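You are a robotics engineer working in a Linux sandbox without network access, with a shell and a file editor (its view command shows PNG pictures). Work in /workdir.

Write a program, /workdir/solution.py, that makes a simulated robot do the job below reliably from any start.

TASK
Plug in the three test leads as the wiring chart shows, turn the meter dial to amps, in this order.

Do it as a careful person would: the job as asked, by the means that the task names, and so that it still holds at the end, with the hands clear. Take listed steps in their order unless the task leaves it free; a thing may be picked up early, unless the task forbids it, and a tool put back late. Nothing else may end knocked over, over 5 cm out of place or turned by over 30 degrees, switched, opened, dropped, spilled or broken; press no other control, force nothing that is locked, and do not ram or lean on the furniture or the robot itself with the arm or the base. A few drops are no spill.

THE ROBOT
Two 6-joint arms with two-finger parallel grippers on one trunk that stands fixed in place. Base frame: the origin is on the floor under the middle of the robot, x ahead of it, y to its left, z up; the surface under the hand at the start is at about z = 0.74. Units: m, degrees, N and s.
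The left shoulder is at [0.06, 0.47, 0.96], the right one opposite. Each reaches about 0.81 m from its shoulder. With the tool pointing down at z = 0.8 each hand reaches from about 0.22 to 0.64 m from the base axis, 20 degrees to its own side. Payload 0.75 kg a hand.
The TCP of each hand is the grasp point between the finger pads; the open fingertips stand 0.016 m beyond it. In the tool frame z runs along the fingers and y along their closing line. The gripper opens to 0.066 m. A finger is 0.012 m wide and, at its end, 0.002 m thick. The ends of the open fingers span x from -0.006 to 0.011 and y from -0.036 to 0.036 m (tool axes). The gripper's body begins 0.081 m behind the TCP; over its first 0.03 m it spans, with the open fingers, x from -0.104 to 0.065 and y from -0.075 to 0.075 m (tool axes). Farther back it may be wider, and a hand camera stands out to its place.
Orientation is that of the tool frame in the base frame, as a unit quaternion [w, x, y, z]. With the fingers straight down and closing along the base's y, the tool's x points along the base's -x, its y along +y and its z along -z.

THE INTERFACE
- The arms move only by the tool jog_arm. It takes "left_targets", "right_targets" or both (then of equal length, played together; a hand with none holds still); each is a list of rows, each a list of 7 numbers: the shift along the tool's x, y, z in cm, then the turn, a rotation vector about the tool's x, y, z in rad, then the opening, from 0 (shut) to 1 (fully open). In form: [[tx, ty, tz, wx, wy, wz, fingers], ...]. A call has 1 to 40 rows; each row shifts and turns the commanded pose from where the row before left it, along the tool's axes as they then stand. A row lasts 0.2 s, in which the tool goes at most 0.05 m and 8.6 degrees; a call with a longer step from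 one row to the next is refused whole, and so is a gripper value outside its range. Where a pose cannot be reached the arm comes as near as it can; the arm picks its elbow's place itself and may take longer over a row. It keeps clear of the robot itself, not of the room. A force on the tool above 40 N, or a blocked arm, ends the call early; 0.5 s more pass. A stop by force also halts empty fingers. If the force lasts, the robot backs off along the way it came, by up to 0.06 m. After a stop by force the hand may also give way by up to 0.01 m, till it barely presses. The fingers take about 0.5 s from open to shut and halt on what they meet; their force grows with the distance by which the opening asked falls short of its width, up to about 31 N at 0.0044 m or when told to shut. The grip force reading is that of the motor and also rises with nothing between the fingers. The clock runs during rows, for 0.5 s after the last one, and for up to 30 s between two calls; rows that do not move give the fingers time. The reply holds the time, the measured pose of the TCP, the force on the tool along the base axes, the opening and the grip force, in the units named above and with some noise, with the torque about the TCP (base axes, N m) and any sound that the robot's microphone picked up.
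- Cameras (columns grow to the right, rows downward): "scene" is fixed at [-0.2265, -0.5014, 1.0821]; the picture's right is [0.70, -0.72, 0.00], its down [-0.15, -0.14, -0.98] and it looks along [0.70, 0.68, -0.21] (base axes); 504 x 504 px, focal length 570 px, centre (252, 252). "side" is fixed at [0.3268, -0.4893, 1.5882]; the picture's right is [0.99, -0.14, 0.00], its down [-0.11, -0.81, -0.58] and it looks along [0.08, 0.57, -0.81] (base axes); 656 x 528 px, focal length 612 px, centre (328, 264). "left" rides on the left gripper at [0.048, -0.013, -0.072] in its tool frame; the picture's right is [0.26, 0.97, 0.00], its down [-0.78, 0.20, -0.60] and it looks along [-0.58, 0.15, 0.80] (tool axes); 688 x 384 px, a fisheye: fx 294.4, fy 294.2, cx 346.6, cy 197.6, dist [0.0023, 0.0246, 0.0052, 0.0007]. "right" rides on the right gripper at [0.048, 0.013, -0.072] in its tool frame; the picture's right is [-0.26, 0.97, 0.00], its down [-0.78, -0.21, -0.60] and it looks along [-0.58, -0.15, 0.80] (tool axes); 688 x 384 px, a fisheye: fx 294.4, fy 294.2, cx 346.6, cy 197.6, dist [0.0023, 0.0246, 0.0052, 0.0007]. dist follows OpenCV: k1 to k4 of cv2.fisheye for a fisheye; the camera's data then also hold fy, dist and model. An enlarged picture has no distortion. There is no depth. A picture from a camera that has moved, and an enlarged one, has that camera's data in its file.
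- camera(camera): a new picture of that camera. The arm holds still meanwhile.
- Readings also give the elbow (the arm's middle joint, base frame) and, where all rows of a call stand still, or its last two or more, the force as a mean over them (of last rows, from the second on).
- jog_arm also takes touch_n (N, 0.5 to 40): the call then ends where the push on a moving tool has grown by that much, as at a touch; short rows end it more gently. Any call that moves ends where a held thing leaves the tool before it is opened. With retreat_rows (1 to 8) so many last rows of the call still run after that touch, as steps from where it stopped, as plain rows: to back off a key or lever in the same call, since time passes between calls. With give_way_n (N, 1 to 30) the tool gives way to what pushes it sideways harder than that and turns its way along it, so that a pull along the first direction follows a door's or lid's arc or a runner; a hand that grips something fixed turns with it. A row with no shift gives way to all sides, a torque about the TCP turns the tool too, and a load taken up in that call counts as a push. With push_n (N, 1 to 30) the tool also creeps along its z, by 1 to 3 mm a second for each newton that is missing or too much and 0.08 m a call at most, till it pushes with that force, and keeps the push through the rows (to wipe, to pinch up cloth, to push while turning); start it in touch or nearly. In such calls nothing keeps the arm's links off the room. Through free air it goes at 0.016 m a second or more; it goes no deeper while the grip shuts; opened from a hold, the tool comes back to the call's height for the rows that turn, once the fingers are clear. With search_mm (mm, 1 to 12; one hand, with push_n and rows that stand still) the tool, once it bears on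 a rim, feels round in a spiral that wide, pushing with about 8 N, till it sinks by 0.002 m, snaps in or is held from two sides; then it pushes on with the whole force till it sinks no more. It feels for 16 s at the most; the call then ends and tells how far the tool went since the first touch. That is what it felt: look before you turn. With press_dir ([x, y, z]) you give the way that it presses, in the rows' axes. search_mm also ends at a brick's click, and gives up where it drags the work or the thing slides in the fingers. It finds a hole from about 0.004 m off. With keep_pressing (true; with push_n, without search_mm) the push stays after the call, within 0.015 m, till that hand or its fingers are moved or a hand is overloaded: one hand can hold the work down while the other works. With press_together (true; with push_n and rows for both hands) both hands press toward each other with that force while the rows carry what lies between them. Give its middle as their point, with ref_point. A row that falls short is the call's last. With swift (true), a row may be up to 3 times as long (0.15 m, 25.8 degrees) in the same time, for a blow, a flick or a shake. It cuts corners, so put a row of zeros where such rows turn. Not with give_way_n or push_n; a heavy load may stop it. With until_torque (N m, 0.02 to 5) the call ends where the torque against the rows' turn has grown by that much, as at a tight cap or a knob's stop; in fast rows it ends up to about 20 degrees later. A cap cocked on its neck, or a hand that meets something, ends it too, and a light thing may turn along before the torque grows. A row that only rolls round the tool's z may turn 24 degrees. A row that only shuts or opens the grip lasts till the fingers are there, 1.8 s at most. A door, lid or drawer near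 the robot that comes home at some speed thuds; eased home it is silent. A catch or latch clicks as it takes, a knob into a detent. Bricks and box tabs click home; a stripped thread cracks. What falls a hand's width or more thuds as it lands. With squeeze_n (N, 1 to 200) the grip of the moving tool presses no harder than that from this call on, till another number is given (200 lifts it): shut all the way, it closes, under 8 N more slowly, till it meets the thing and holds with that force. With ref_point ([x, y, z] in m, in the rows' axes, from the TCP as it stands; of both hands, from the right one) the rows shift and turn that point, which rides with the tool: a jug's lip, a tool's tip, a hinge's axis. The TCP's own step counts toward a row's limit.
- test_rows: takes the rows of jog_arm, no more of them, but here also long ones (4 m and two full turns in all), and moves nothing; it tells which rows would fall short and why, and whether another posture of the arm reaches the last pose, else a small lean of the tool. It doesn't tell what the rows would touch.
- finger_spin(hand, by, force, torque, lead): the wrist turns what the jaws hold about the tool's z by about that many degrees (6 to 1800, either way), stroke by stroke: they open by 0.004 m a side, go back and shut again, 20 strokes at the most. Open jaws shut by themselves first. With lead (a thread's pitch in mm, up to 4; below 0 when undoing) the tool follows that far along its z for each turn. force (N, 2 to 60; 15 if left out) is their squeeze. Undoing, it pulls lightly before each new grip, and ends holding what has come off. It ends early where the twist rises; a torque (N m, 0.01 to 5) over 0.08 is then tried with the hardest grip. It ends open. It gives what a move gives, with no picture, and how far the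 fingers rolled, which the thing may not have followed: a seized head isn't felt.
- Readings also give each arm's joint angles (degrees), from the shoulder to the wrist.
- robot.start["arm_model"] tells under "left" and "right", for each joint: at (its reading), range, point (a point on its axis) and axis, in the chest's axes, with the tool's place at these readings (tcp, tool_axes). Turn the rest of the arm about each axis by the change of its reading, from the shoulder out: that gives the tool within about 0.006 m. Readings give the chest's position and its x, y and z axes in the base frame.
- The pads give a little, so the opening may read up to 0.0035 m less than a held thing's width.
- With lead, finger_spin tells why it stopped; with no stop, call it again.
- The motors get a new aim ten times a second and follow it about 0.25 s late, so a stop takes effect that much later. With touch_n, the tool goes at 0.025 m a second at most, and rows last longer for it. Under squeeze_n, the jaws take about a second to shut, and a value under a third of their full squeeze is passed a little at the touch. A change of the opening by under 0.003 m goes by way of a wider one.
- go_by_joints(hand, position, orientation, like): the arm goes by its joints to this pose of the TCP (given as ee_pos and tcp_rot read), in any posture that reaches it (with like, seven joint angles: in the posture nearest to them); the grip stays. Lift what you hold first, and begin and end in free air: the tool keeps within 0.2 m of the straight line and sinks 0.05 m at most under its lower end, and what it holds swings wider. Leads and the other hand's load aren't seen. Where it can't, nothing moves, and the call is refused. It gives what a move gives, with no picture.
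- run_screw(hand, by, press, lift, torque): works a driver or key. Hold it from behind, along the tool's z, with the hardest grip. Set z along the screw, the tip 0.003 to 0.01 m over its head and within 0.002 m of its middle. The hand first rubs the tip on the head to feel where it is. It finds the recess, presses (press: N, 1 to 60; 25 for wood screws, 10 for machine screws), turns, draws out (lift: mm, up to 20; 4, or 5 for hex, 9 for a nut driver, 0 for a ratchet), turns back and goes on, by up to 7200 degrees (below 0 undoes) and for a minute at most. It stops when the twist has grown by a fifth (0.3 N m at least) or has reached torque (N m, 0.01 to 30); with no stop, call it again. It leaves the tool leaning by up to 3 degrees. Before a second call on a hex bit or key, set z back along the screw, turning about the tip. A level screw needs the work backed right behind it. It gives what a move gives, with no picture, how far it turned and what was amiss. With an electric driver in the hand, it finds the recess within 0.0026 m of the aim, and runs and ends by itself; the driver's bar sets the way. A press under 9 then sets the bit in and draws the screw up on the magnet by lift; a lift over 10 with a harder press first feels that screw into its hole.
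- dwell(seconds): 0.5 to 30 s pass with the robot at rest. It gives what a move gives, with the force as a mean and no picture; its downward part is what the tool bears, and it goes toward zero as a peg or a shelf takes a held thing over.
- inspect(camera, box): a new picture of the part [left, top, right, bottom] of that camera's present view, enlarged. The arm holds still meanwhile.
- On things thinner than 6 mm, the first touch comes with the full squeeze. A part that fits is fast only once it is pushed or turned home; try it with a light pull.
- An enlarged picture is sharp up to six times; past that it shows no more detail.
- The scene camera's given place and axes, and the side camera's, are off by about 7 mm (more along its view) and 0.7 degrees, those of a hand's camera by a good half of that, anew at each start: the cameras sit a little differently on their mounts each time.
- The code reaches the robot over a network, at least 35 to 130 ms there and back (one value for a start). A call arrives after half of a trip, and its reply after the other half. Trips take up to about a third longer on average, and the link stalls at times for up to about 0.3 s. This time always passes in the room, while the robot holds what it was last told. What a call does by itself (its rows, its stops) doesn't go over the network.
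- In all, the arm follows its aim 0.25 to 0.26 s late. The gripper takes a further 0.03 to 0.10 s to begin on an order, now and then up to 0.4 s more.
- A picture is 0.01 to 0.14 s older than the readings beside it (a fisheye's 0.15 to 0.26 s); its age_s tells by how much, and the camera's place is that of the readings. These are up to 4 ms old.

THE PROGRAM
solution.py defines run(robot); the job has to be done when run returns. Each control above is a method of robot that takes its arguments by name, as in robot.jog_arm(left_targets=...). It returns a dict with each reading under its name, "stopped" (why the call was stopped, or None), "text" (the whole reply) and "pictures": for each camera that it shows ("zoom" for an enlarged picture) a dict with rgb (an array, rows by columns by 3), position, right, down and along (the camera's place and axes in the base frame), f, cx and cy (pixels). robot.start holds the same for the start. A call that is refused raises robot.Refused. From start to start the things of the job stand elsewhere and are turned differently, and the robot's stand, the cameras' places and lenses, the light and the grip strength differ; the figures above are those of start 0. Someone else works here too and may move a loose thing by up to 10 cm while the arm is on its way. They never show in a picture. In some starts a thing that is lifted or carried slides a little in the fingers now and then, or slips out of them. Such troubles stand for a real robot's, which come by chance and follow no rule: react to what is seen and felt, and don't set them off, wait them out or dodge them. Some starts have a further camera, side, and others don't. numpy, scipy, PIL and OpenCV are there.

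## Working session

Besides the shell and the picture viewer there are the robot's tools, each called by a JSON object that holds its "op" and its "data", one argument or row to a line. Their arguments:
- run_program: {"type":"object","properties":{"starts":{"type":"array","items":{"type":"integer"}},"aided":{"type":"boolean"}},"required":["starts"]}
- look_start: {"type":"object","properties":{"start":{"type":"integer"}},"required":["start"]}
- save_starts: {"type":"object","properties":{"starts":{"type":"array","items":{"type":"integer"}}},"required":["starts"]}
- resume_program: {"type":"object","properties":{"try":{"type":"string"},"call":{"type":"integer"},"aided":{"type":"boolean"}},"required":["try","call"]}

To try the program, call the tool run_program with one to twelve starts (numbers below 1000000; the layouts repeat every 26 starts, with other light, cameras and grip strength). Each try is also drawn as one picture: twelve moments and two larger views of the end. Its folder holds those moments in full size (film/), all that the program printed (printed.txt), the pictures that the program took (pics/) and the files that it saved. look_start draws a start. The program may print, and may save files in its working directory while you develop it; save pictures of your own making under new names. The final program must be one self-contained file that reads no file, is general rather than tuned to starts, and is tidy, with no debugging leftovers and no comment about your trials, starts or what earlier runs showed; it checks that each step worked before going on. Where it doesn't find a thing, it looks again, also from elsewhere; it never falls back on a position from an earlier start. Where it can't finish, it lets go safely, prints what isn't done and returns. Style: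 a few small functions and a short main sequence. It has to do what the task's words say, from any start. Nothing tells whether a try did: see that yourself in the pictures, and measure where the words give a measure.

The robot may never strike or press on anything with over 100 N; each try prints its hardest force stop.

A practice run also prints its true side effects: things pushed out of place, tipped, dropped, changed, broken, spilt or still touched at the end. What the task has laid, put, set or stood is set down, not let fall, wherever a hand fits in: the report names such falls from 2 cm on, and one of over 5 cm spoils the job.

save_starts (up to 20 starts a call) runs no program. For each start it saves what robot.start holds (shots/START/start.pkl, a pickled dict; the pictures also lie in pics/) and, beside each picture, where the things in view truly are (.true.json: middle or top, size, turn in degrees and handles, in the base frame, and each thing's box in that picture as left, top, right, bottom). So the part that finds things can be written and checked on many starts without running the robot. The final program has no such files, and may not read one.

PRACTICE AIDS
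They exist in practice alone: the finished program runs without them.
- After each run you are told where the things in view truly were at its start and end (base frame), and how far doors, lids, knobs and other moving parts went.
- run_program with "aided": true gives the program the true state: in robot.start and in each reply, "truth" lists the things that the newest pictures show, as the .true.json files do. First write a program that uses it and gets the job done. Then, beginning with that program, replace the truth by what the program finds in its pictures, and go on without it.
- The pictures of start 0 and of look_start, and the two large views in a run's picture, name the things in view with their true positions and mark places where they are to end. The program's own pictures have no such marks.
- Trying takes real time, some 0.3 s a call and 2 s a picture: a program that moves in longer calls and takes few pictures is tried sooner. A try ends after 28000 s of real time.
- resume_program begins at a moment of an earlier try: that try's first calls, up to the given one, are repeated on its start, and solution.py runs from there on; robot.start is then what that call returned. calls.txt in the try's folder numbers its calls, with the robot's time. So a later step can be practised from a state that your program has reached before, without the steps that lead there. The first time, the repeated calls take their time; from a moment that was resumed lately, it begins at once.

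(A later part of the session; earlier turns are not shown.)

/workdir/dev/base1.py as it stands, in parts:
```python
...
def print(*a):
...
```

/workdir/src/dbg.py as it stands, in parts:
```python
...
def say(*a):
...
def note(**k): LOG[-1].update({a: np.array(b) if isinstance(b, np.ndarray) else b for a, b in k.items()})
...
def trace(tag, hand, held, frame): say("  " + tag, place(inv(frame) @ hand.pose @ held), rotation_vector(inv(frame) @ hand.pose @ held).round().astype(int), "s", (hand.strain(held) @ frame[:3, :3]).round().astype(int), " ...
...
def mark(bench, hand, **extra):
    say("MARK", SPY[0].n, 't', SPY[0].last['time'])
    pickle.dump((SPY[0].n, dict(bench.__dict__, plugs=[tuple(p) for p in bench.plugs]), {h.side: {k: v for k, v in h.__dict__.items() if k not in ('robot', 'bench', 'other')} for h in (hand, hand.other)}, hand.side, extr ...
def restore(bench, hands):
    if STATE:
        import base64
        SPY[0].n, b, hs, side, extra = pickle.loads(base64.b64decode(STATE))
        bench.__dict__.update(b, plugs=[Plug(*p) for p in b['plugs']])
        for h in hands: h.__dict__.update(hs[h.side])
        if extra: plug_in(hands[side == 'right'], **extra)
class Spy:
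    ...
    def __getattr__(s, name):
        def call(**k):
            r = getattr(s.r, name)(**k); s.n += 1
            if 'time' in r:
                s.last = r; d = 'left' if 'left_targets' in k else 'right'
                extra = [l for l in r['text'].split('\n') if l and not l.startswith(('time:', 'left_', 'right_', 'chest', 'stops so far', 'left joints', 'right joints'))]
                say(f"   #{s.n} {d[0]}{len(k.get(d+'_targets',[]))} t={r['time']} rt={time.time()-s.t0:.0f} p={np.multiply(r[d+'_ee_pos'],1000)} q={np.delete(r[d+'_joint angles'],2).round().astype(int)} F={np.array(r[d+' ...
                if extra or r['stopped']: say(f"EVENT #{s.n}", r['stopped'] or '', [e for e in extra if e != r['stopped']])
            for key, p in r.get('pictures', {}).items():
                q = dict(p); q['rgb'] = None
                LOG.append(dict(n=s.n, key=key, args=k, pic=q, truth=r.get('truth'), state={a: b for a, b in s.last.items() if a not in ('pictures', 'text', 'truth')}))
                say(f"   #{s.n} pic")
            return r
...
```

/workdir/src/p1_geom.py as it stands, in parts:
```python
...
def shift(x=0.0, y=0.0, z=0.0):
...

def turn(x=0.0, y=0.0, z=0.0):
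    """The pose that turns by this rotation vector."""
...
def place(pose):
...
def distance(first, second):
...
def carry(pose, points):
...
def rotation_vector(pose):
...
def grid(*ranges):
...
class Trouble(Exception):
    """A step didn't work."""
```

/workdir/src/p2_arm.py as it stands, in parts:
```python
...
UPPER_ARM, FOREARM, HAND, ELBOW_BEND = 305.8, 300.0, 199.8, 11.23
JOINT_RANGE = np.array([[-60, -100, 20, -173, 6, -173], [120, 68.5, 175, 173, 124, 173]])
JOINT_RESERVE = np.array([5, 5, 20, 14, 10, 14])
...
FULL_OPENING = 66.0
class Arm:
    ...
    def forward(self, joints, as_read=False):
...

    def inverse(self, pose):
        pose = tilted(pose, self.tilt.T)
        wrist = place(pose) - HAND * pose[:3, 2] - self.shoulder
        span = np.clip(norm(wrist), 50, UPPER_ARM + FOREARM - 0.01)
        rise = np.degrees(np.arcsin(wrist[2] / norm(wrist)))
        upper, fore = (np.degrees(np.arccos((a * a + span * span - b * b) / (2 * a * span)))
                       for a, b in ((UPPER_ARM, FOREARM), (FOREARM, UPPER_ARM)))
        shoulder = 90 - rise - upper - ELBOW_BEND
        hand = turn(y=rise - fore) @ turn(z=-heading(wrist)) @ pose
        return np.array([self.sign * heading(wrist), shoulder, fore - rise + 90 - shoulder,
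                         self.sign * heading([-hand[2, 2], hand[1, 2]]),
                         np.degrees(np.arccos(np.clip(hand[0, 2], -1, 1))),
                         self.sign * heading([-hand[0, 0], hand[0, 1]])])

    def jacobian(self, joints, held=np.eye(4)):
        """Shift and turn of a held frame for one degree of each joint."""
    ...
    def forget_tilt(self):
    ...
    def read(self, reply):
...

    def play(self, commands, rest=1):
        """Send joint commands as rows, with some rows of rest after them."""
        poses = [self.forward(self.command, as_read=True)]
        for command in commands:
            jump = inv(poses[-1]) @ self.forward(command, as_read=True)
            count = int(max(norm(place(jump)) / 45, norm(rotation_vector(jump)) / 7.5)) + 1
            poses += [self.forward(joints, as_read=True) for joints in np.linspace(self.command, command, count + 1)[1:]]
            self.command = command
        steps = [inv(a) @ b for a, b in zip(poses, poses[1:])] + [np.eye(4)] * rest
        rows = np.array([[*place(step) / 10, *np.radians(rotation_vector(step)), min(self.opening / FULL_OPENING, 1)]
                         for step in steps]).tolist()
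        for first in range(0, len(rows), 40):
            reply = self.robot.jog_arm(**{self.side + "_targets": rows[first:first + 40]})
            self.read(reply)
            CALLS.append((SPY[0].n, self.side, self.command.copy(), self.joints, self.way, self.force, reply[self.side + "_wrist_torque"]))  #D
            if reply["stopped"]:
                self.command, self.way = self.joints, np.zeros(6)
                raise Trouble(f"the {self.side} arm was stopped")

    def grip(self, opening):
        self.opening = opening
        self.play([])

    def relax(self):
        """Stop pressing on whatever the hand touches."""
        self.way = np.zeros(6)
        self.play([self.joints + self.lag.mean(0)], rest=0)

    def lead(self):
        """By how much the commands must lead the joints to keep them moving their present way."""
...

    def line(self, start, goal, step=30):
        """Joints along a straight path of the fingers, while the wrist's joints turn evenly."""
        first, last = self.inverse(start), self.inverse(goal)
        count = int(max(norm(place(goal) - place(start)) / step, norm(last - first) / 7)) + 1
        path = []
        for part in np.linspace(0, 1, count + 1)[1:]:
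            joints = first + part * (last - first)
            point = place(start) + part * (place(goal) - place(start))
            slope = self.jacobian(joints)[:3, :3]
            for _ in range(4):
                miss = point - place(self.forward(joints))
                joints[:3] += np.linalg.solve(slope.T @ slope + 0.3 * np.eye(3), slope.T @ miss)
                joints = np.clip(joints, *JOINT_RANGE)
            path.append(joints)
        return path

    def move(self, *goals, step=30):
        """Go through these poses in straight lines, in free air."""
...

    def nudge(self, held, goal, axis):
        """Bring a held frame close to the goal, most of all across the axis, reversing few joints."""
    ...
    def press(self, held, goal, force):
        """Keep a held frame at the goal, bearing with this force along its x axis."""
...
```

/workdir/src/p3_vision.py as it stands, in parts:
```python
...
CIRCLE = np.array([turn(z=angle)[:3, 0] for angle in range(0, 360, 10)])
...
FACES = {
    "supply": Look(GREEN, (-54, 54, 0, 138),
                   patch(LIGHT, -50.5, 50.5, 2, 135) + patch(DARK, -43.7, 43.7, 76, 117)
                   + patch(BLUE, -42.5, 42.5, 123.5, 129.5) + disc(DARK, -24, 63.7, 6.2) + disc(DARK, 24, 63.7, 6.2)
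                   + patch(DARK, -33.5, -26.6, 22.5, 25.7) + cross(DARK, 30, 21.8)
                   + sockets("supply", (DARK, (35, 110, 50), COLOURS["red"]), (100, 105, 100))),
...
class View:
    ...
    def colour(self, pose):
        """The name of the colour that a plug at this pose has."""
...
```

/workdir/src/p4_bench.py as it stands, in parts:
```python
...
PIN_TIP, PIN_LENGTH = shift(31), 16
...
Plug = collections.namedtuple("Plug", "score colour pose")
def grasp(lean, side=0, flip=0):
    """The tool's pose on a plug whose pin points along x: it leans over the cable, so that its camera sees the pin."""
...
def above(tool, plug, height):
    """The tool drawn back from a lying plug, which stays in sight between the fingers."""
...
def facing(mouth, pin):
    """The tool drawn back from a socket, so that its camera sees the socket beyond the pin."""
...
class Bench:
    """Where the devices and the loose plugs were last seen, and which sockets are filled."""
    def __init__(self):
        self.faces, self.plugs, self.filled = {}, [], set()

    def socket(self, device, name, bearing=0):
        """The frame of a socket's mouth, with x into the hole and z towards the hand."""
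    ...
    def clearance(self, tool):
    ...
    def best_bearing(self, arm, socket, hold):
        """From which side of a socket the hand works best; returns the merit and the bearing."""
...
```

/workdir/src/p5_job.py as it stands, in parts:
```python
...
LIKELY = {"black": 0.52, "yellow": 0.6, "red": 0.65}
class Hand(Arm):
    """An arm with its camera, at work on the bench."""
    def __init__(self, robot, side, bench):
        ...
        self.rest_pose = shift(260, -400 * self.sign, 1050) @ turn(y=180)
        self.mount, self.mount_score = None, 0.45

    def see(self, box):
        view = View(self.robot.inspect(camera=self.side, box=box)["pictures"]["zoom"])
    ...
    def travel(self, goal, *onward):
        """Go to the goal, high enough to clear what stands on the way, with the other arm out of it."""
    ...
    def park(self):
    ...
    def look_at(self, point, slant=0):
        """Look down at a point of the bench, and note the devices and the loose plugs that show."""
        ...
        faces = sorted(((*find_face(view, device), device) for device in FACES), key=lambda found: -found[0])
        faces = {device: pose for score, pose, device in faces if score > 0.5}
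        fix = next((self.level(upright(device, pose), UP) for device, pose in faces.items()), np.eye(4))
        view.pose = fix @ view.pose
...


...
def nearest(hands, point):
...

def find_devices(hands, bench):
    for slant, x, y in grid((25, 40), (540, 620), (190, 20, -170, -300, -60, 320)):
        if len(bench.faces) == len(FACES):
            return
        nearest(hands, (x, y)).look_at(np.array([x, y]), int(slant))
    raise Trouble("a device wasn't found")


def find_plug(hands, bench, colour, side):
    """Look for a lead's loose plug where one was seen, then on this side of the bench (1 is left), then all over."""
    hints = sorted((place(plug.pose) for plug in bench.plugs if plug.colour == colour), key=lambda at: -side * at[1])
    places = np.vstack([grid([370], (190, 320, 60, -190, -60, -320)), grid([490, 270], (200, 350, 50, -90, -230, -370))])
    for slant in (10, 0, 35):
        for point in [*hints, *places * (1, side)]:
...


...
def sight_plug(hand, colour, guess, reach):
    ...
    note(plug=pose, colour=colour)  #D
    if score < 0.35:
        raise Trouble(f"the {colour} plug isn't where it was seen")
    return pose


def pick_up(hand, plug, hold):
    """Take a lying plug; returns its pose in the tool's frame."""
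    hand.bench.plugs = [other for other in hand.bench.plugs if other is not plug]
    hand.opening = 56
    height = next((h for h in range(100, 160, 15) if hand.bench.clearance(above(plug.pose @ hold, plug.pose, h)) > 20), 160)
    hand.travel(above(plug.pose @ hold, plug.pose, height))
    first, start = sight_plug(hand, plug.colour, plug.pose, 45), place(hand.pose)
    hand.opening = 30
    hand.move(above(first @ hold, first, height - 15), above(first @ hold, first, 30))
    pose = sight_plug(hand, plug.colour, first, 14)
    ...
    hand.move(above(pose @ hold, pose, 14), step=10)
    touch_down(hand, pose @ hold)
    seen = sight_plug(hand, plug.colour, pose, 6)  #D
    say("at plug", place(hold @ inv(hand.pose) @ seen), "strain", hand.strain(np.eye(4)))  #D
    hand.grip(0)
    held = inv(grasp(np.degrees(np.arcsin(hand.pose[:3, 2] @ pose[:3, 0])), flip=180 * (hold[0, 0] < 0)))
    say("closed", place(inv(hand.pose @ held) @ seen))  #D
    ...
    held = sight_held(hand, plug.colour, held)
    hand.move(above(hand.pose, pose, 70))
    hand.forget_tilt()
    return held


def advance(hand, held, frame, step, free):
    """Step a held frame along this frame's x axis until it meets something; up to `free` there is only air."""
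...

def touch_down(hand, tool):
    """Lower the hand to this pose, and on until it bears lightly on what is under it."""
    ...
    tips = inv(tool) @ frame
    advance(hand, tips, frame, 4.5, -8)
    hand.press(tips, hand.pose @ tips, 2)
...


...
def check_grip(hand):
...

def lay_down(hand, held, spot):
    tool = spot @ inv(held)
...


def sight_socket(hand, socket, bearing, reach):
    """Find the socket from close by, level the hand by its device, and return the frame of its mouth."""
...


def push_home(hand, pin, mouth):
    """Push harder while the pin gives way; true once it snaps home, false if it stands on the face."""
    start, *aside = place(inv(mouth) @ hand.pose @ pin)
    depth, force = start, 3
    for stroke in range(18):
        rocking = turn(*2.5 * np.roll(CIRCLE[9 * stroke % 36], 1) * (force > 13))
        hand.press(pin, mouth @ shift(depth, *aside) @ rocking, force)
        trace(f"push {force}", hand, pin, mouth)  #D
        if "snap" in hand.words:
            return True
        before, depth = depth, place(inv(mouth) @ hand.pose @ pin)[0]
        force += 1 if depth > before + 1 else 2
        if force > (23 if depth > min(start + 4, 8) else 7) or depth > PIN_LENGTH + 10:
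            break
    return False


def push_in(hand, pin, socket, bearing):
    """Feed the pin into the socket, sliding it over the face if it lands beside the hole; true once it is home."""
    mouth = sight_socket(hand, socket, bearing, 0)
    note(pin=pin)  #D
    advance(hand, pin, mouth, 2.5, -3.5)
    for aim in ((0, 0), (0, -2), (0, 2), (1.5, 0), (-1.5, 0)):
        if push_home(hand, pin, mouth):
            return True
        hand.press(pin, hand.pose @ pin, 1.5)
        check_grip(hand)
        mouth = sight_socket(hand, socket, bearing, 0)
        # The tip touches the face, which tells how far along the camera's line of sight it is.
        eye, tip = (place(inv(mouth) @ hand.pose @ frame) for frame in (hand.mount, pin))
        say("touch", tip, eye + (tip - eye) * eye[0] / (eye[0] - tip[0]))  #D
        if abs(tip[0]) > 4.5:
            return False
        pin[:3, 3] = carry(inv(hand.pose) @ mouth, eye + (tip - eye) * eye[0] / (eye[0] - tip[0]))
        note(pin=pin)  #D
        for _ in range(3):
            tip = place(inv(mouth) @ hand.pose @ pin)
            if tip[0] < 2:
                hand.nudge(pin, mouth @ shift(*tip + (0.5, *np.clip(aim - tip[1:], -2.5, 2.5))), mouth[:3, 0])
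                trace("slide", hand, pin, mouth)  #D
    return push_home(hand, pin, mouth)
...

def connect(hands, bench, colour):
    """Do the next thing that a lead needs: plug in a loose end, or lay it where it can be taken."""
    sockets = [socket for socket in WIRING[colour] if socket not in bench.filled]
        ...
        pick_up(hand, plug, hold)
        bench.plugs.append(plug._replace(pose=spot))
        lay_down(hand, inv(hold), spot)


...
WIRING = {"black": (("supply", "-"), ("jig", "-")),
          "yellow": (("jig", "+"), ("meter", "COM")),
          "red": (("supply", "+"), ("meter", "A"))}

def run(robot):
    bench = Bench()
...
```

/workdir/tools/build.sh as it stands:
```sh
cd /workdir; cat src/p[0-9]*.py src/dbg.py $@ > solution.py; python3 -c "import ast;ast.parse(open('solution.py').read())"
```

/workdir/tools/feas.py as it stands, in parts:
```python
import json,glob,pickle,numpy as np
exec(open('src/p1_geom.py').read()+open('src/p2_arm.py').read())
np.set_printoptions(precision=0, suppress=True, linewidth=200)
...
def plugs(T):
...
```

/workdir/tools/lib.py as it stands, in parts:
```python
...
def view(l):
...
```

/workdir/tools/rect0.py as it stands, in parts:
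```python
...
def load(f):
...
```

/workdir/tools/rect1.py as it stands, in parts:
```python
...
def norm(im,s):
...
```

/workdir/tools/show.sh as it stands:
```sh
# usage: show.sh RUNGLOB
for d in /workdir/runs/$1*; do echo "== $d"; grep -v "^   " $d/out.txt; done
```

View /workdir/v/o.png

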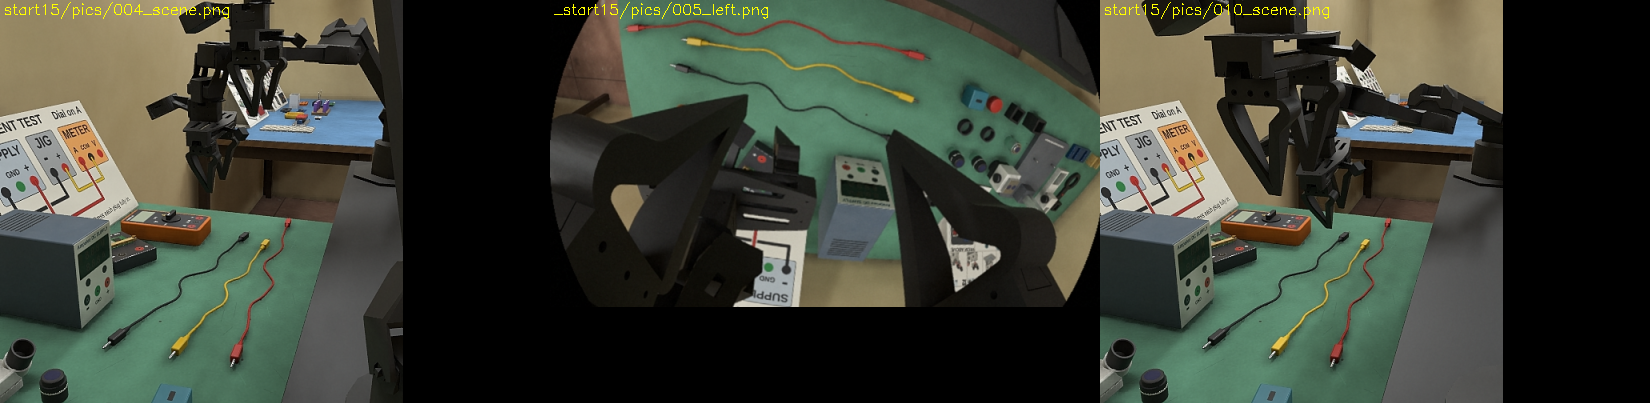

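```bash
cd /workdir && python3 - <<'E'
s=open('src/p2_arm.py').read()
a=s.index('    def play'); b=s.index('    def grip')
s=s[:a]+'''    def play(self, commands, rest=1):
        """Send joint commands as rows, with some rows of rest after them."""
        poses = [self.forward(self.command, as_read=True)]
        for command in commands:
            jump = inv(poses[-1]) @ self.forward(command, as_read=True)
            count = int(max(norm(place(jump)) / 42, norm(rotation_vector(jump)) / 7.5, norm(command - self.command) / 15)) + 1
            poses += [self.forward(joints, as_read=True) for joints in np.linspace(self.command, command, count + 1)[1:]]
            self.command = command
        steps = [inv(a) @ b for a, b in zip(poses, poses[1:])] + [np.eye(4)] * rest
        rows = np.array([[*place(step) / 10, *np.radians(rotation_vector(step)), min(self.opening / FULL_OPENING, 1)]
                         for step in steps]).tolist()
        for first in range(0, len(rows), 40):
            reply = self.robot.jog_arm(**{self.side + "_targets": rows[first:first + 40]})
            self.read(reply)
            CALLS.append((SPY[0].n, self.side, self.command.copy(), self.joints, self.way, self.force, reply[self.side + "_wrist_torque"]))  #D
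            if reply["stopped"] or "out of reach" in self.words:
                self.command, self.way = self.joints, np.zeros(6)
                raise Trouble(f"the {self.side} arm stopped early")

    def rebase(self):
        """Give the arm its present pose as an absolute aim, since rows only ever add to the last aim."""
        pose = self.forward(self.joints, as_read=True)
        with contextlib.suppress(self.robot.Refused):
            reply = self.robot.go_by_joints(hand=self.side, position=(place(pose) / 1000).tolist(),
                                            orientation=np.roll(Rotation.from_matrix(pose[:3, :3]).as_quat(), 1).tolist())
            self.command, self.way = self.joints, np.zeros(6)
            self.read(reply)

'''+s[b:]
a=s.index('    def line'); b=s.index('    def move')
s=s[:a]+'''    def line(self, start, goal, step=30):
        """Joints along a straight path of the fingers, while the wrist's joints turn evenly."""
        first, last = (np.clip(self.inverse(pose, LONGEST_SPAN), *JOINT_RANGE) for pose in (start, goal))
        start, goal = place(self.forward(first)), place(self.forward(last))
        count = int(max(norm(goal - start) / step, norm(last - first) / 7)) + 2
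        path = np.linspace(first, last, count)[1:]
        for joints, point in zip(path, np.linspace(start, goal, count)[1:]):
            slope = self.jacobian(joints)[:3, :3]
            for _ in range(6):
                change = 0.6 * np.linalg.solve(slope.T @ slope + 0.3 * np.eye(3), slope.T @ (point - place(self.forward(joints))))
                if joints[2] + change[2] > min(first[2], last[2], 45) - 2:
                    joints[:3] += change
        return path

'''+s[b:]
s=s.replace("    def inverse(self, pose):","    def inverse(self, pose, longest=UPPER_ARM + FOREARM - 0.01):").replace("np.clip(norm(wrist), 50, UPPER_ARM + FOREARM - 0.01)","np.clip(norm(wrist), 50, longest)")
s=s.replace("JOINT_RANGE = ","LONGEST_SPAN = 590.0  # from shoulder to wrist; a straighter arm takes its own friction for a load\nJOINT_RANGE = ",1)
open('src/p2_arm.py','w').write(s)

s=open('src/p4_bench.py').read()
s=s.replace("self.faces, self.plugs, self.filled = {}, [], set()","self.faces, self.plugs, self.filled = {}, [], set()\n        self.unseen = set(FACES)  # the devices that have to be looked for")
open('src/p4_bench.py','w').write(s)

s=open('src/p5_job.py').read()
s=s.replace('''        self.mount, self.mount_score = None, 0.45
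''','''        self.mount, self.mount_score = None, 0.45
        self.load = None  # the plug in the fingers, as it lay, and the hold with which it was taken
''')
s=s.replace('''        faces = {device: pose for score, pose, device in faces if score > 0.5}
''','''        say("   faces", [(d, round(sc, 2)) for sc, _, d in faces])  #D
        faces = {device: pose for score, pose, device in faces if score > (0.4 if device in self.bench.unseen else 0.5)}
        self.bench.unseen -= set(faces)
''')
a=s.index('def find_devices'); b=s.index('def find_plug(')
s=s[:a]+'''def find_devices(hands, bench):
    """Look for each unseen device where it last stood, and then along the back of the bench."""
    for device, face in list(bench.faces.items()):
        if device in bench.unseen:
            nearest(hands, place(face)).look_at(place(face), 25)
    for slant, x, y in grid((25, 40), (540, 620, 460), (190, 20, -170, -300, -60, 320)):
        if not bench.unseen:
            return
        nearest(hands, (x, y)).look_at(np.array([x, y]), int(slant))
    raise Trouble("a device wasn't found")


'''+s[b:]
a=s.index('def pick_up'); b=s.index('    hand.opening = 30\n    hand.move(above(first')
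s=s[:a]+'''def pick_up(hand, plug, hold):
    """Take a lying plug; returns its pose in the tool's frame."""
    hand.opening = 56
    height = next((h for h in range(100, 160, 15) if hand.bench.clearance(above(plug.pose @ hold, plug.pose, h)) > 20), 160)
    hand.travel(above(plug.pose @ hold, plug.pose, height))
    first, start = sight_plug(hand, plug.colour, plug.pose, 30), place(hand.pose)
'''+s[b:]
s=s.replace('''    if score < 0.35:
        raise Trouble(f"the {colour} plug isn't''','''    if score < LIKELY[colour] - 0.15 or view.colour(pose) != colour:
        raise Trouble(f"the {colour} plug isn't''')
s=s.replace('''    hand.grip(0)
    held = inv(grasp(''','''    hand.load = plug, hold
    hand.grip(0)
    held = inv(grasp(''')
a=s.index('def lay_down'); b=s.index('def sight_socket')
s=s[:a]+'''def lay_down(hand, spot):
    plug, hold = hand.load
    hand.travel(above(spot @ hold, spot, 70), above(spot @ hold, spot, 24))
    touch_down(hand, spot @ hold, 18)
    hand.relax()
    hand.grip(24)
    hand.load = None
    hand.bench.plugs.append(plug._replace(pose=spot))
    hand.move(above(hand.pose, spot, 90))


'''+s[b:]
s=s.replace("def touch_down(hand, tool):","def touch_down(hand, tool, doubt):").replace("advance(hand, tips, frame, 4.5, -8)","advance(hand, tips, frame, 4.5, -doubt)").replace("touch_down(hand, pose @ hold)","touch_down(hand, pose @ hold, 8)")
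s=s.replace('''    hand.move(above(hand.pose, pose, 70))
''','''    hand.bench.plugs = [other for other in hand.bench.plugs if other is not plug]
    hand.move(above(hand.pose, pose, 70))
''')
a=s.index('def push_home'); b=s.index('def connect')
s=s[:a]+'''def push_home(hand, pin, mouth):
    """Push harder while the pin gives way; true once it snaps home, false if it stands on the face or sticks."""
    start, *aside = place(inv(mouth) @ hand.pose @ pin)
    depth, force = start, 3
    for stroke in range(18):
        rocking = turn(*2.5 * np.roll(CIRCLE[9 * stroke % 36], 1) * (force > 13))
        hand.press(pin, mouth @ shift(depth, *aside) @ rocking, force)
        trace(f"push {force}", hand, pin, mouth)  #D
        before, depth = depth, place(inv(mouth) @ hand.pose @ pin)[0]
        if "snap" in hand.words:
            hand.press(pin, mouth @ shift(depth, *aside), 7)
            return True
        force += 2
        if force > (23 if depth > min(start + 4, 7) else 7) or depth > PIN_LENGTH + 10:
            break
    return False


def slide_in(hand, pin, mouth, aim):
    """Slide a pin that stands on the face to the hole. Its touch tells how far along the line of sight its tip is."""
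    eye, tip = (place(inv(mouth) @ hand.pose @ frame) for frame in (hand.mount, pin))
    say("touch", tip, eye + (tip - eye) * eye[0] / (eye[0] - tip[0]))  #D
    pin[:3, 3] = carry(inv(hand.pose) @ mouth, eye + (tip - eye) * eye[0] / (eye[0] - tip[0]))
    for _ in range(4):
        tip = place(inv(mouth) @ hand.pose @ pin)
        if tip[0] < 2 and norm(aim - tip[1:]) > 0.5:
            hand.nudge(pin, mouth @ shift(*tip + (0.5, *np.clip(aim - tip[1:], -2.5, 2.5))), mouth[:3, 0])
            trace("slide", hand, pin, mouth)  #D


def push_in(hand, pin, socket, bearing):
    """Feed the pin into the socket from just before it; true once it is home."""
    mouth = sight_socket(hand, socket, bearing, 0)
    note(pin=pin)  #D
    advance(hand, pin, mouth, 2.5, -3.5)
    for aim in ((0, 0), (0, -2), (0, 2), (1.5, 0), (-1.5, 0)):
        if push_home(hand, pin, mouth):
            return True
        hand.press(pin, hand.pose @ pin, 1.5)
        check_grip(hand)
        mouth = sight_socket(hand, socket, bearing, 0)
        note(pin=pin)  #D
        depth = place(inv(mouth) @ hand.pose @ pin)[0]
        if depth > 5:  # It sticks askew; a new grip lets it line up with the hole.
            hand.grip(16)
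            hand.grip(0)
        elif depth > -5:
            slide_in(hand, pin, mouth, aim)
        else:
            return False
    return push_home(hand, pin, mouth)


def plug_in(hand, held, socket):
    bench = hand.bench
    mark(bench, hand, held=held, socket=socket)  #D
    bearing = bench.best_bearing(hand, socket, inv(held))[1]
    pin, mouth = held @ PIN_TIP, bench.socket(*socket, bearing)
    say("INSERT", socket, hand.side, "bearing", np.round(bench.best_bearing(hand, socket, inv(held))))  #D
    lookout = facing(mouth, pin)
    hand.travel(shift(*mouth[:3, :3] @ (-30, 0, 25)) @ lookout, lookout)
    check_grip(hand)
    mouth = sight_socket(hand, socket, bearing, 40)
    hand.move(mouth @ shift(-20) @ inv(pin), mouth @ shift(-11) @ inv(pin), step=10)
    hand.nudge(pin, mouth @ shift(-7), mouth[:3, 0])
    done = push_in(hand, pin, socket, bearing)
    with contextlib.suppress(Trouble):  #D
        seen = sight_socket(hand, socket, bearing, 0)  #D
        note(pin=held @ PIN_TIP, done=done)  #D
        say("RESULT", socket, done, "pin at", place(inv(seen) @ hand.pose @ held @ PIN_TIP), rotation_vector(inv(seen) @ hand.pose @ pin))  #D
    hand.relax()
    if not done:
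        hand.move(shift(*-30 * mouth[:3, 0]) @ hand.pose, step=6)
        raise Trouble(f"the plug didn't go into {socket[0]} {socket[1]}")
    bench.filled.add(socket)
    hand.load = None
    hand.grip(19)
    hand.move(hand.pose @ shift(z=-30), shift(z=40) @ hand.pose @ shift(z=-70), step=12)
    hand.forget_tilt()


'''+s[b:]
s=s.replace('''        bench.plugs.append(plug._replace(pose=spot))
        lay_down(hand, inv(hold), spot)
''','''        lay_down(hand, spot)
    return bench.filled >= set(WIRING[colour])
''').replace('''"""Do the next thing that a lead needs: plug in a loose end, or lay it where it can be taken."""''','''"""Plug in a loose end of a lead, or lay it where it can be taken; true once both ends are in."""''')
a=s.index('def run(robot)')
s=s[:a]+'''def let_go(hand):
    """After a mishap, lay a held plug back where it came from and lift the hand clear."""
    if distance(hand.pose, hand.rest_pose) < 30:
        return
    hand.relax()
    hand.forget_tilt()
    if not (hand.load and hand.width > 8):
        hand.load = None
        hand.grip(24)
    hand.move(shift(z=30) @ hand.pose @ shift(z=-30), step=15)
    hand.rebase()
    if hand.load:
        lay_down(hand, hand.load[0].pose)


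def persist(step, hands, bench, *details):
    """Repeat a step until it says that it is done, looking anew after each mishap."""
    mishaps = (Trouble, hands[0].robot.Refused)
    for _ in range(9):
        try:
            find_devices(hands, bench)
            mark(bench, hands[0])  #D
            if step(hands, bench, *details):
                return True
        except mishaps as mishap:
            print(f"Trying again: {mishap}")
            say(f"TROUBLE #{SPY[0].n}", mishap)  #D
            bench.unseen = set(FACES)
            for hand in hands:
                with contextlib.suppress(*mishaps):
                    let_go(hand)
    return False


def run(robot):
    bench = Bench()
    hands = [Hand(robot, side, bench) for side in ("left", "right")]
    hands[0].other, hands[1].other = hands[::-1]
    restore(bench, hands)  #D
    if all(persist(connect, hands, bench, colour) for colour in WIRING) and persist(turn_dial, hands, bench):
        print("All three leads are plugged in, and the dial points at amps.")
        say("ALL DONE")  #D
    else:
        empty = [" ".join(socket) for sockets in WIRING.values() for socket in sockets if socket not in bench.filled]
        print("Not done:", ", ".join([f"the plug for {socket}" for socket in empty] + ["the dial"]))
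    for hand in hands:
        hand.park()
'''
open('src/p5_job.py','w').write(s)
s=open('src/dbg.py').read()
s=s.replace("{k: v for k, v in h.__dict__.items() if k not in ('robot', 'bench', 'other')}","{k: (tuple(v[0]), v[1]) if k == 'load' and v else v for k, v in h.__dict__.items() if k not in ('robot', 'bench', 'other')}")
s=s.replace("for h in hands: h.__dict__.update(hs[h.side])","for h in hands: h.__dict__.update(hs[h.side]); h.load = h.load and (Plug(*h.load[0]), h.load[1])")
s=s.replace("d = 'left' if 'left_targets' in k else 'right'","d = k.get('hand', 'left' if 'left_targets' in k else 'right')")
s=s.replace("            r = getattr(s.r, name)(**k); s.n += 1\n","            if s.last['time'] > 750: raise RuntimeError('too long')\n            r = getattr(s.r, name)(**k); s.n += 1\n")
open('src/dbg.py','w').write(s)
E
cat > tools/brief.sh <<'E'
for d in /workdir/runs/$1*; do echo "== $d"; grep -v "^  \|^sight\|^socket\|^tilt\|^MARK\|^mount\|^closed\|heard: snap\|^at plug\|^LOOK\|^in hand\|^INSERT" $d/out.txt | cut -c1-220; done
E
sh tools/build.sh
```

```text
(no output)
```

{"op": "run_program", "data": {
  "starts": [0,1,2],
  "aided": true
}}

```text
start 0: the program ran to its end; ended at 751 s after 333 calls; force stops 0; side effects: black plug b is still touched; picture: runs/028_start0/film.png
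truly, at the start (base frame, m): red test lead middle [0.312, 0.105, 0.743]; red banana plug middle [0.323, 0.367, 0.746], turned -87.0 degrees; red banana plug middle [0.301, -0.157, 0.746], turned -109.0 degrees; yellow test lead middle [0.389, 0.172, 0.743]; yellow banana plug middle [0.388, 0.369, 0.746], turned -72.0 degrees; yellow banana plug middle [0.391, -0.025, 0.746], turned -103.0 degrees; black test lead middle [0.432, 0.073, 0.743]; black banana plug middle [0.468, 0.288, 0.746], turned 102.0 degrees; black banana plug middle [0.367, -0.134, 0.746], turned 59.0 degrees; meter dial middle [0.58, -0.086, 0.782], turned to 0.0 degrees (shut 0.0, open 135.0); bench supply middle [0.59, 0.278, 0.81], turned -96.0 degrees; test jig middle [0.567, 0.085, 0.759], turned -103.0 degrees; teal microscope camera middle [0.353, 0.448, 0.759], turned -84.0 degrees; orange multimeter middle [0.591, -0.089, 0.758], turned -102.0 degrees; rubber eye cup middle [0.422, 0.472, 0.747], turned -90.0 degrees; eyepiece middle [0.488, 0.472, 0.764], turned -90.0 degrees
truly, at the end (base frame, m): red test lead middle [0.312, 0.105, 0.743]; red banana plug middle [0.323, 0.367, 0.746], turned -87.0 degrees; red banana plug middle [0.301, -0.157, 0.746], turned -109.0 degrees; yellow test lead middle [0.388, 0.172, 0.743]; yellow banana plug middle [0.388, 0.369, 0.746], turned -50.0 degrees; yellow banana plug middle [0.385, -0.025, 0.746], turned -175.0 degrees; black test lead middle [0.402, 0.16, 0.753]; black banana plug middle [0.491, 0.318, 0.782], turned 82.0 degrees; black banana plug middle [0.406, -0.047, 0.763], turned 103.0 degrees; meter dial middle [0.58, -0.086, 0.782], turned to 0.0 degrees (shut 0.0, open 135.0); orange multimeter middle [0.591, -0.089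, 0.758], turned -102.0 degrees; test jig middle [0.567, 0.085, 0.759], turned -103.0 degrees; bench supply middle [0.59, 0.278, 0.81], turned -96.0 degrees; wiring chart middle [0.825, 0.083, 0.873], turned -89.0 degrees
truly, parts that move: meter dial turns from 0 (shut) to 135 (open) degrees: 0 at the start, 0 to 0 on the way, 0 at the end
Trying again: the plug isn't in the fingers
Trying again: the right arm stopped early
Trying again: the plug didn't go into jig -

start 1: the program ran to its end; ended at 540 s after 260 calls; force stops 1, the hardest at 40 N; side effects: none; picture: runs/028_start1/film.png
truly, at the start (base frame, m): red test lead middle [0.248, 0.059, 0.743]; red banana plug middle [0.25, 0.321, 0.746], turned -85.0 degrees; red banana plug middle [0.246, -0.203, 0.746], turned -107.0 degrees; yellow test lead middle [0.341, -0.027, 0.743]; yellow banana plug middle [0.333, 0.169, 0.746], turned -70.0 degrees; yellow banana plug middle [0.349, -0.225, 0.746], turned -101.0 degrees; black test lead middle [0.396, 0.108, 0.743]; black banana plug middle [0.365, 0.323, 0.746], turned -68.0 degrees; black banana plug middle [0.429, -0.106, 0.746], turned -104.0 degrees; meter dial middle [0.556, -0.094, 0.782], turned to 0.0 degrees (shut 0.0, open 135.0); orange multimeter middle [0.568, -0.092, 0.758], turned -80.0 degrees; bench supply middle [0.543, 0.259, 0.81], turned -76.0 degrees; test jig middle [0.551, 0.047, 0.759], turned -96.0 degrees; teal microscope camera middle [0.303, 0.398, 0.759], turned -84.0 degrees
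truly, at the end (base frame, m): red test lead middle [0.248, 0.059, 0.743]; red banana plug middle [0.25, 0.321, 0.746], turned -85.0 degrees; red banana plug middle [0.246, -0.203, 0.746], turned -107.0 degrees; yellow test lead middle [0.341, -0.027, 0.743]; yellow banana plug middle [0.333, 0.169, 0.746], turned -30.0 degrees; yellow banana plug middle [0.349, -0.225, 0.746], turned -101.0 degrees; black test lead middle [0.433, 0.155, 0.779]; black banana plug middle [0.435, 0.263, 0.782], turned -50.0 degrees; black banana plug middle [0.511, 0.071, 0.781], turned 173.0 degrees; meter dial middle [0.556, -0.094, 0.782], turned to 0.0 degrees (shut 0.0, open 135.0); teal microscope camera middle [0.303, 0.398, 0.759], turned -84.0 degrees; red column knob middle [0.304, 0.468, 0.748], turned -87.0 degrees; rubber eye cup middle [0.372, 0.422, 0.747], turned -90.0 degrees; short spacer middle [0.303, 0.535, 0.751], turned -97.0 degrees; rubber eye cup middle [0.372, 0.492, 0.747], turned -90.0 degrees; eyepiece middle [0.438, 0.422, 0.764], turned -90.0 degrees
truly, parts that move: meter dial turns from 0 (shut) to 135 (open) degrees: 0 at the start, 0 to 0 on the way, 0 at the end
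Trying again: the left arm stopped early
Trying again: the yellow plug isn't where it was seen
Trying again: the yellow plug isn't where it was seen
Trying again: the yellow plug isn't where it was seen
Trying again: the yellow plug isn't where it was seen
Trying again: the yellow plug isn't where it was seen
Trying again: the yellow plug isn't where it was seen
Trying again: the yellow plug isn't where it was seen
Trying again: the yellow plug isn't where it was seen
Trying again: the yellow plug isn't where it was seen
Not done: the plug for jig +, the plug for meter COM, the plug for supply +, the plug for meter A, the dial

start 2: the program ran to its end; ended at 754 s after 390 calls; force stops 4, the hardest at 40 N; side effects: none; picture: runs/028_start2/film.png
truly, at the start (base frame, m): red test lead middle [0.229, 0.015, 0.743]; red banana plug middle [0.223, 0.277, 0.746], turned -83.0 degrees; red banana plug middle [0.234, -0.247, 0.746], turned -105.0 degrees; yellow test lead middle [0.37, 0.144, 0.743]; yellow banana plug middle [0.383, 0.34, 0.746], turned -75.0 degrees; yellow banana plug middle [0.359, -0.053, 0.746], turned -155.0 degrees; black test lead middle [0.368, -0.02, 0.743]; black banana plug middle [0.294, 0.185, 0.746], turned -153.0 degrees; black banana plug middle [0.423, -0.23, 0.746], turned 24.0 degrees; meter dial middle [0.521, -0.107, 0.782], turned to 0.0 degrees (shut 0.0, open 135.0); teal microscope camera middle [0.303, 0.398, 0.759], turned -84.0 degrees; rubber eye cup middle [0.372, 0.422, 0.747], turned -90.0 degrees; eyepiece middle [0.438, 0.422, 0.764], turned -90.0 degrees; test jig middle [0.597, 0.026, 0.759], turned -77.0 degrees; bench supply middle [0.656, 0.252, 0.81], turned -63.0 degrees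; orange multimeter middle [0.533, -0.107, 0.758], turned -91.0 degrees
truly, at the end (base frame, m): red test lead middle [0.229, 0.015, 0.743]; red banana plug middle [0.223, 0.277, 0.746], turned -83.0 degrees; red banana plug middle [0.234, -0.247, 0.746], turned -105.0 degrees; yellow test lead middle [0.529, -0.07, 0.89]; yellow banana plug middle [0.561, -0.002, 0.783], turned -66.0 degrees; yellow banana plug middle [0.467, -0.105, 0.789], turned 177.0 degrees; black test lead middle [0.549, 0.086, 0.781]; black banana plug middle [0.55, 0.232, 0.782], turned -32.0 degrees; black banana plug middle [0.552, 0.036, 0.781], turned -172.0 degrees; meter dial middle [0.522, -0.106, 0.782], turned to 0.0 degrees (shut 0.0, open 135.0); teal microscope camera middle [0.303, 0.398, 0.759], turned -84.0 degrees; rubber eye cup middle [0.372, 0.422, 0.747], turned -90.0 degrees; red column knob middle [0.303, 0.467, 0.748], turned -90.0 degrees; eyepiece middle [0.438, 0.422, 0.764], turned -90.0 degrees; rubber eye cup middle [0.372, 0.492, 0.747], turned -90.0 degrees; short spacer middle [0.303, 0.536, 0.751], turned -97.0 degrees
truly, parts that move: meter dial turns from 0 (shut) to 135 (open) degrees: 0 at the start, 0 to 0 on the way, 0 at the end
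Trying again: the right arm stopped early
Trying again: the right arm stopped early
Trying again: the right arm stopped early
Trying again: the right arm stopped early
Trying again: the black plug isn't where it was seen
Trying again: the yellow plug isn't where it was seen
Trying again: the left arm stopped early
Trying again: the left arm stopped early
Trying again: the left arm stopped early
Trying again: the left arm stopped early
```

```bash
cd /workdir && sh tools/brief.sh 028
```

```text
== /workdir/runs/028_start0
SHIFT black (471 286 741|73) left to (415 245 746|73) hold [0.63, -0.42, -0.65] 1.0
TROUBLE #18 the plug isn't in the fingers
SHIFT black (477 285 741|70) left to (415 274 746|70) hold [0.63, -0.42, -0.65] 1.0
PICK black (420 271 740|71) left for ('supply', '-') hold [0.64, -0.0, -0.77]
RESULT ('supply', '-') True pin at [16.4  0.4 -1.4] [-0.2 -0.9  0.4]
EVENT #212  ["right hand out of reach, approached as far as the arm can: row 13 (row 13: the arm would meet the robot's body; short by 0.008 m and 5.0 degrees)"]
TROUBLE #212 the right arm stopped early
PICK black (404 -49 746|-80) left for ('jig', '-') hold [0.64, -0.0, -0.77]
touch [ 4.5 -1.  -3.9] [0.  0.8 4.8]
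touch [ 1.4  1.2 -0.1] [0.  1.7 2.6]
touch [ 2.   1.6 -3.6] [0.  2.4 0.5]
touch [-0.   2.3 -0.7] [ 0.   2.3 -0.8]
touch [ 2.4  2.  -1.5] [0.  2.9 3.2]
RESULT ('jig', '-') False pin at [ 12.7  -0.7 -20.5] [ 0.2 -0.2 -0. ]
TROUBLE #324 the plug didn't go into jig -
CRASH    ~~~~~~~^^^^^^^^^^^^^^^^^^^^^^^^^^^^^^^
RuntimeError: too long

END t 750.6 rt 780
== /workdir/runs/028_start1
PICK black (431 -110 741|-86) left for ('jig', '-') hold [0.64, 0.09, -0.76]
RESULT ('jig', '-') True pin at [17.5 -1.1 -2.5] [ 0.4 -0.9  0.3]
SHIFT black (362 307 742|116) left to (315 249 746|116) hold [-0.63, 0.0, -0.78] -1.0
EVENT #58 stopped in row 1 (left hand): the force on the tool passed its limit at 40 N (the readings are from after the stop); the commanded pose is now the measured one []
TROUBLE #58 the left arm stopped early
SHIFT black (366 306 740|117) left to (315 262 746|117) hold [-0.63, 0.0, -0.78] -1.0
PICK black (315 243 740|116) left for ('supply', '-') hold [0.64, -0.0, -0.77]
RESULT ('supply', '-') True pin at [16.9 -0.4 -1.7] [-0.2 -1.   0.5]
PICK yellow (330 160 747|94) left for ('jig', '+') hold [0.64, -0.0, -0.77]
TROUBLE #142 the yellow plug isn't where it was seen
PICK yellow (327 144 749|95) left for ('jig', '+') hold [0.54, -0.0, -0.84]
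TROUBLE #154 the yellow plug isn't where it was seen
PICK yellow (327 144 749|94) left for ('jig', '+') hold [0.54, -0.0, -0.84]
TROUBLE #166 the yellow plug isn't where it was seen
PICK yellow (327 145 749|94) left for ('jig', '+') hold [0.64, -0.0, -0.77]
TROUBLE #185 the yellow plug isn't where it was seen
PICK yellow (329 160 747|94) left for ('jig', '+') hold [0.64, -0.0, -0.77]
TROUBLE #197 the yellow plug isn't where it was seen
PICK yellow (326 146 749|95) left for ('jig', '+') hold [0.64, -0.0, -0.77]
TROUBLE #211 the yellow plug isn't where it was seen
PICK yellow (326 145 750|95) left for ('jig', '+') hold [0.64, -0.0, -0.77]
TROUBLE #231 the yellow plug isn't where it was seen
PICK yellow (329 160 747|94) left for ('jig', '+') hold [0.64, -0.0, -0.77]
TROUBLE #243 the yellow plug isn't where it was seen
PICK yellow (329 160 747|94) left for ('jig', '+') hold [0.64, -0.0, -0.77]
TROUBLE #255 the yellow plug isn't where it was seen
END t 540.0 rt 520
== /workdir/runs/028_start2
PICK black (314 212 736|109) left for ('supply', '-') hold [0.64, -0.0, -0.77]
RESULT ('supply', '-') True pin at [17.5  0.3  0. ] [-0.3  0.2 -0.6]
PICK black (438 -192 752|-89) right for ('jig', '-') hold [0.44, 0.11, -0.89]
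EVENT #67 stopped in row 1 (right hand): the force on the tool passed its limit at 40 N (the readings are from after the stop); the commanded pose is now the measured one []
TROUBLE #67 the right arm stopped early
PICK black (424 -172 740|-91) right for ('jig', '-') hold [0.44, 0.22, -0.87]
EVENT #89 stopped in row 1 (right hand): the force on the tool passed its limit at 40 N (the readings are from after the stop); the commanded pose is now the measured one []
TROUBLE #89 the right arm stopped early
PICK black (424 -172 739|-91) right for ('jig', '-') hold [0.44, 0.22, -0.87]
EVENT #112 stopped in row 1 (right hand): the force on the tool passed its limit at 40 N (the readings are from after the stop); the commanded pose is now the measured one []
TROUBLE #112 the right arm stopped early
PICK black (424 -172 740|-91) right for ('jig', '-') hold [0.44, 0.22, -0.87]
EVENT #133 stopped in row 1 (right hand): the force on the tool passed its limit at 40 N (the readings are from after the stop); the commanded pose is now the measured one []
TROUBLE #133 the right arm stopped early
PICK black (424 -172 740|-91) right for ('jig', '-') hold [0.44, 0.22, -0.87]
TROUBLE #154 the black plug isn't where it was seen
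PICK black (424 -172 739|-91) right for ('jig', '-') hold [0.44, 0.22, -0.87]
touch [-0.7 -0.9 -2.4] [ 0.  -0.6 -4.9]
PICK yellow (388 346 749|88) left for ('jig', '+') hold [0.64, -0.0, -0.77]
TROUBLE #216 the yellow plug isn't where it was seen
PICK yellow (389 347 748|88) left for ('jig', '+') hold [0.64, -0.0, -0.77]
RESULT ('jig', '+') True pin at [15.6 -0.9 -1.7] [-0.8 -0.  -0.3]
PICK yellow (381 -72 751|-179) right for ('meter', 'COM') hold [0.44, -0.11, -0.89]
PICK red (252 305 746|91) left for ('supply', '+') hold [0.64, 0.09, -0.76]
EVENT #318  ["left hand out of reach, approached as far as the arm can: row 2 (row 2: the arm would meet the robot's body; short by 0.007 m and 2.0 degrees)"]
TROUBLE #318 the left arm stopped early
PICK red (250 308 740|91) left for ('supply', '+') hold [0.64, 0.09, -0.76]
EVENT #337  ["left hand out of reach, approached as far as the arm can: row 1 (row 1: the arm would meet the robot's body; short by 0.005 m and 2.0 degrees)"]
TROUBLE #337 the left arm stopped early
PICK red (250 308 739|91) left for ('supply', '+') hold [0.64, 0.09, -0.76]
EVENT #356  ["left hand out of reach, approached as far as the arm can: row 1 (row 1: the arm would meet the robot's body; short by 0.004 m and 1.0 degrees)"]
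TROUBLE #356 the left arm stopped early
PICK red (250 308 739|91) left for ('supply', '+') hold [0.64, 0.09, -0.76]
EVENT #375  ["left hand out of reach, approached as far as the arm can: row 1 (row 1: the arm would meet the robot's body; short by 0.003 m and 2.0 degrees)"]
TROUBLE #375 the left arm stopped early
PICK red (250 308 739|91) left for ('supply', '+') hold [0.64, 0.09, -0.76]
CRASH ^^^^^^^^^^^^^^^
RuntimeError: too long

END t 754.4 rt 720
```

```bash
cd /workdir && sh tools/show.sh 028_start0 | sed -n '1,/TROUBLE/p' | cut -c1-170;  sh tools/show.sh 028_start0 | sed -n '/RESULT/,/^PICK/p' | grep LOOK | cut -c1-170 | sed "s/{.*}//" | head -14; grep "^   #1[0-8] " runs/028_start0/out.txt | cut -c1-130
```

```text
== /workdir/runs/028_start0
mount left 0.41 [ 0.7  2.7 -7.1]
LOOK left [540. 190.] {'supply': '(507 291 740|-98)', 'jig': '(566 85 770|-105)'} ['black 0.65 (475 292 747|73)']
mount left 0.39 [-1.7  4.9 -3.8]
LOOK left [540.  20.] {'jig': '(574 85 770|-105)', 'meter': '(591 -90 776|-104)'} []
MARK 5 t 12.5
mount left 0.72 [ 0.3  3.8 -6.3]
LOOK left [475.1 292. ] {'supply': '(503 286 740|-98)'} ['red 0.91 (328 372 741|85)', 'yellow 0.84 (393 370 747|88)', 'black 0.65 (471 286 741|73)']
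SHIFT black (471 286 741|73) left to (415 245 746|73) hold [0.63, -0.42, -0.65] 1.0
sight black 0.43 (474 292 745|74) [ 6.4 -1.4  4.5] [ 0.3 -0.2  0.2]
sight black 0.47 (474 290 747|74) [-1.5 -0.5  1.5] [ 0.8 -0.4  0.2]
tilt [-1.1 -0.8 -0.8]
  step [-8.3  0.2 -0.6] [0 0 0] s [0 0 1] F [ 4 -7  7]
  step [-7.7 -0.5  0.2] [0 0 0] s [4 0 0] F [12 -9 13]
  down [-7.7 -0.3  0.3] [0 0 0] s [ 1  1 -2] F [ 8 -3  6]
sight black 0.5 (475 289 747|74) [ 0.4 -0.4  0.5] [ 1.  -0.4  0.2]
at plug [ 0.6  0.  -7.2] strain [-1.6  0.6 -1.4]
closed [  0.6  10.1 -11.1]
TROUBLE #18 the plug isn't in the fingers
LOOK right [ 370. -190.]  ['red 0.87 (310 -154 747|-91)']
LOOK right [ 370. -320.]  ['red 0.86 (310 -158 742|-92)']
LOOK right [370. -60.]  ['red 0.87 (302 -147 750|-92)']
LOOK left [370. 190.]  ['red 0.89 (335 368 741|84)', 'yellow 0.79 (401 367 741|88)']
LOOK left [370.  60.]  ['red 0.70 (294 -145 754|-94)']
LOOK left [370. 320.]  ['red 0.88 (328 367 747|84)', 'yellow 0.78 (393 366 745|88)']
LOOK right [ 490. -200.]  []
LOOK right [ 490. -350.]  []
LOOK right [490. -50.]  []
LOOK left [490.  90.]  ['yellow 0.66 (389 -19 747|-93)']
LOOK left [490. 230.]  ['yellow 0.85 (397 371 747|88)']
LOOK left [490. 370.]  ['yellow 0.85 (390 370 750|88)']
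LOOK right [ 270. -200.]  ['red 0.81 (311 -151 746|-91)']
LOOK right [ 270. -350.]  []
   #10 l4 t=32.4 rt=31 p=[452.2 282.  779.7] q=[ 46  38 109 -68  55   4] F=[-8.   6.3  5.8] w=30.1
   #11 pic
   #12 l3 t=33.9 rt=32 p=[459.  279.5 767.7] q=[ 46  41 105 -66  56   2] F=[-6.6  8.   4. ] w=24.0
   #13 l1 t=34.7 rt=32 p=[464.8 277.9 763.6] q=[ 45  42 104 -66  56   2] F=[-7.2  7.4  4.3] w=24.0
   #14 l1 t=35.5 rt=33 p=[465.7 277.2 763. ] q=[ 45  43 103 -66  56   1] F=[-13.1   9.4  11.8] w=24.0
   #15 l1 t=36.2 rt=33 p=[465.8 277.3 763. ] q=[ 45  43 103 -66  57   1] F=[-5.6  3.2  7.6] w=23.7
   #16 pic
   #17 l1 t=37.4 rt=35 p=[467.8 276.6 770.5] q=[ 45  42 103 -66  57   1] F=[-8.4  4.5 14.5] w=0.0
   #18 l3 t=38.6 rt=36 p=[459.  280.6 784.1] q=[ 46  39 105 -65  58   1] F=[ 7.5 -6.2 -7.5] w=0.0
```

```bash
cd /workdir && N=$(grep -B4 "LOOK right \[ 370. -190.\]\|LOOK right \[370. -60" runs/028_start0/out.txt | grep "pic$" | head -2 | awk '{print substr($1,2) "f"}'); echo $N; python3 tools/ov.py 028_start0 4 380 7f 16f $N
```

```text
99f 103f
```

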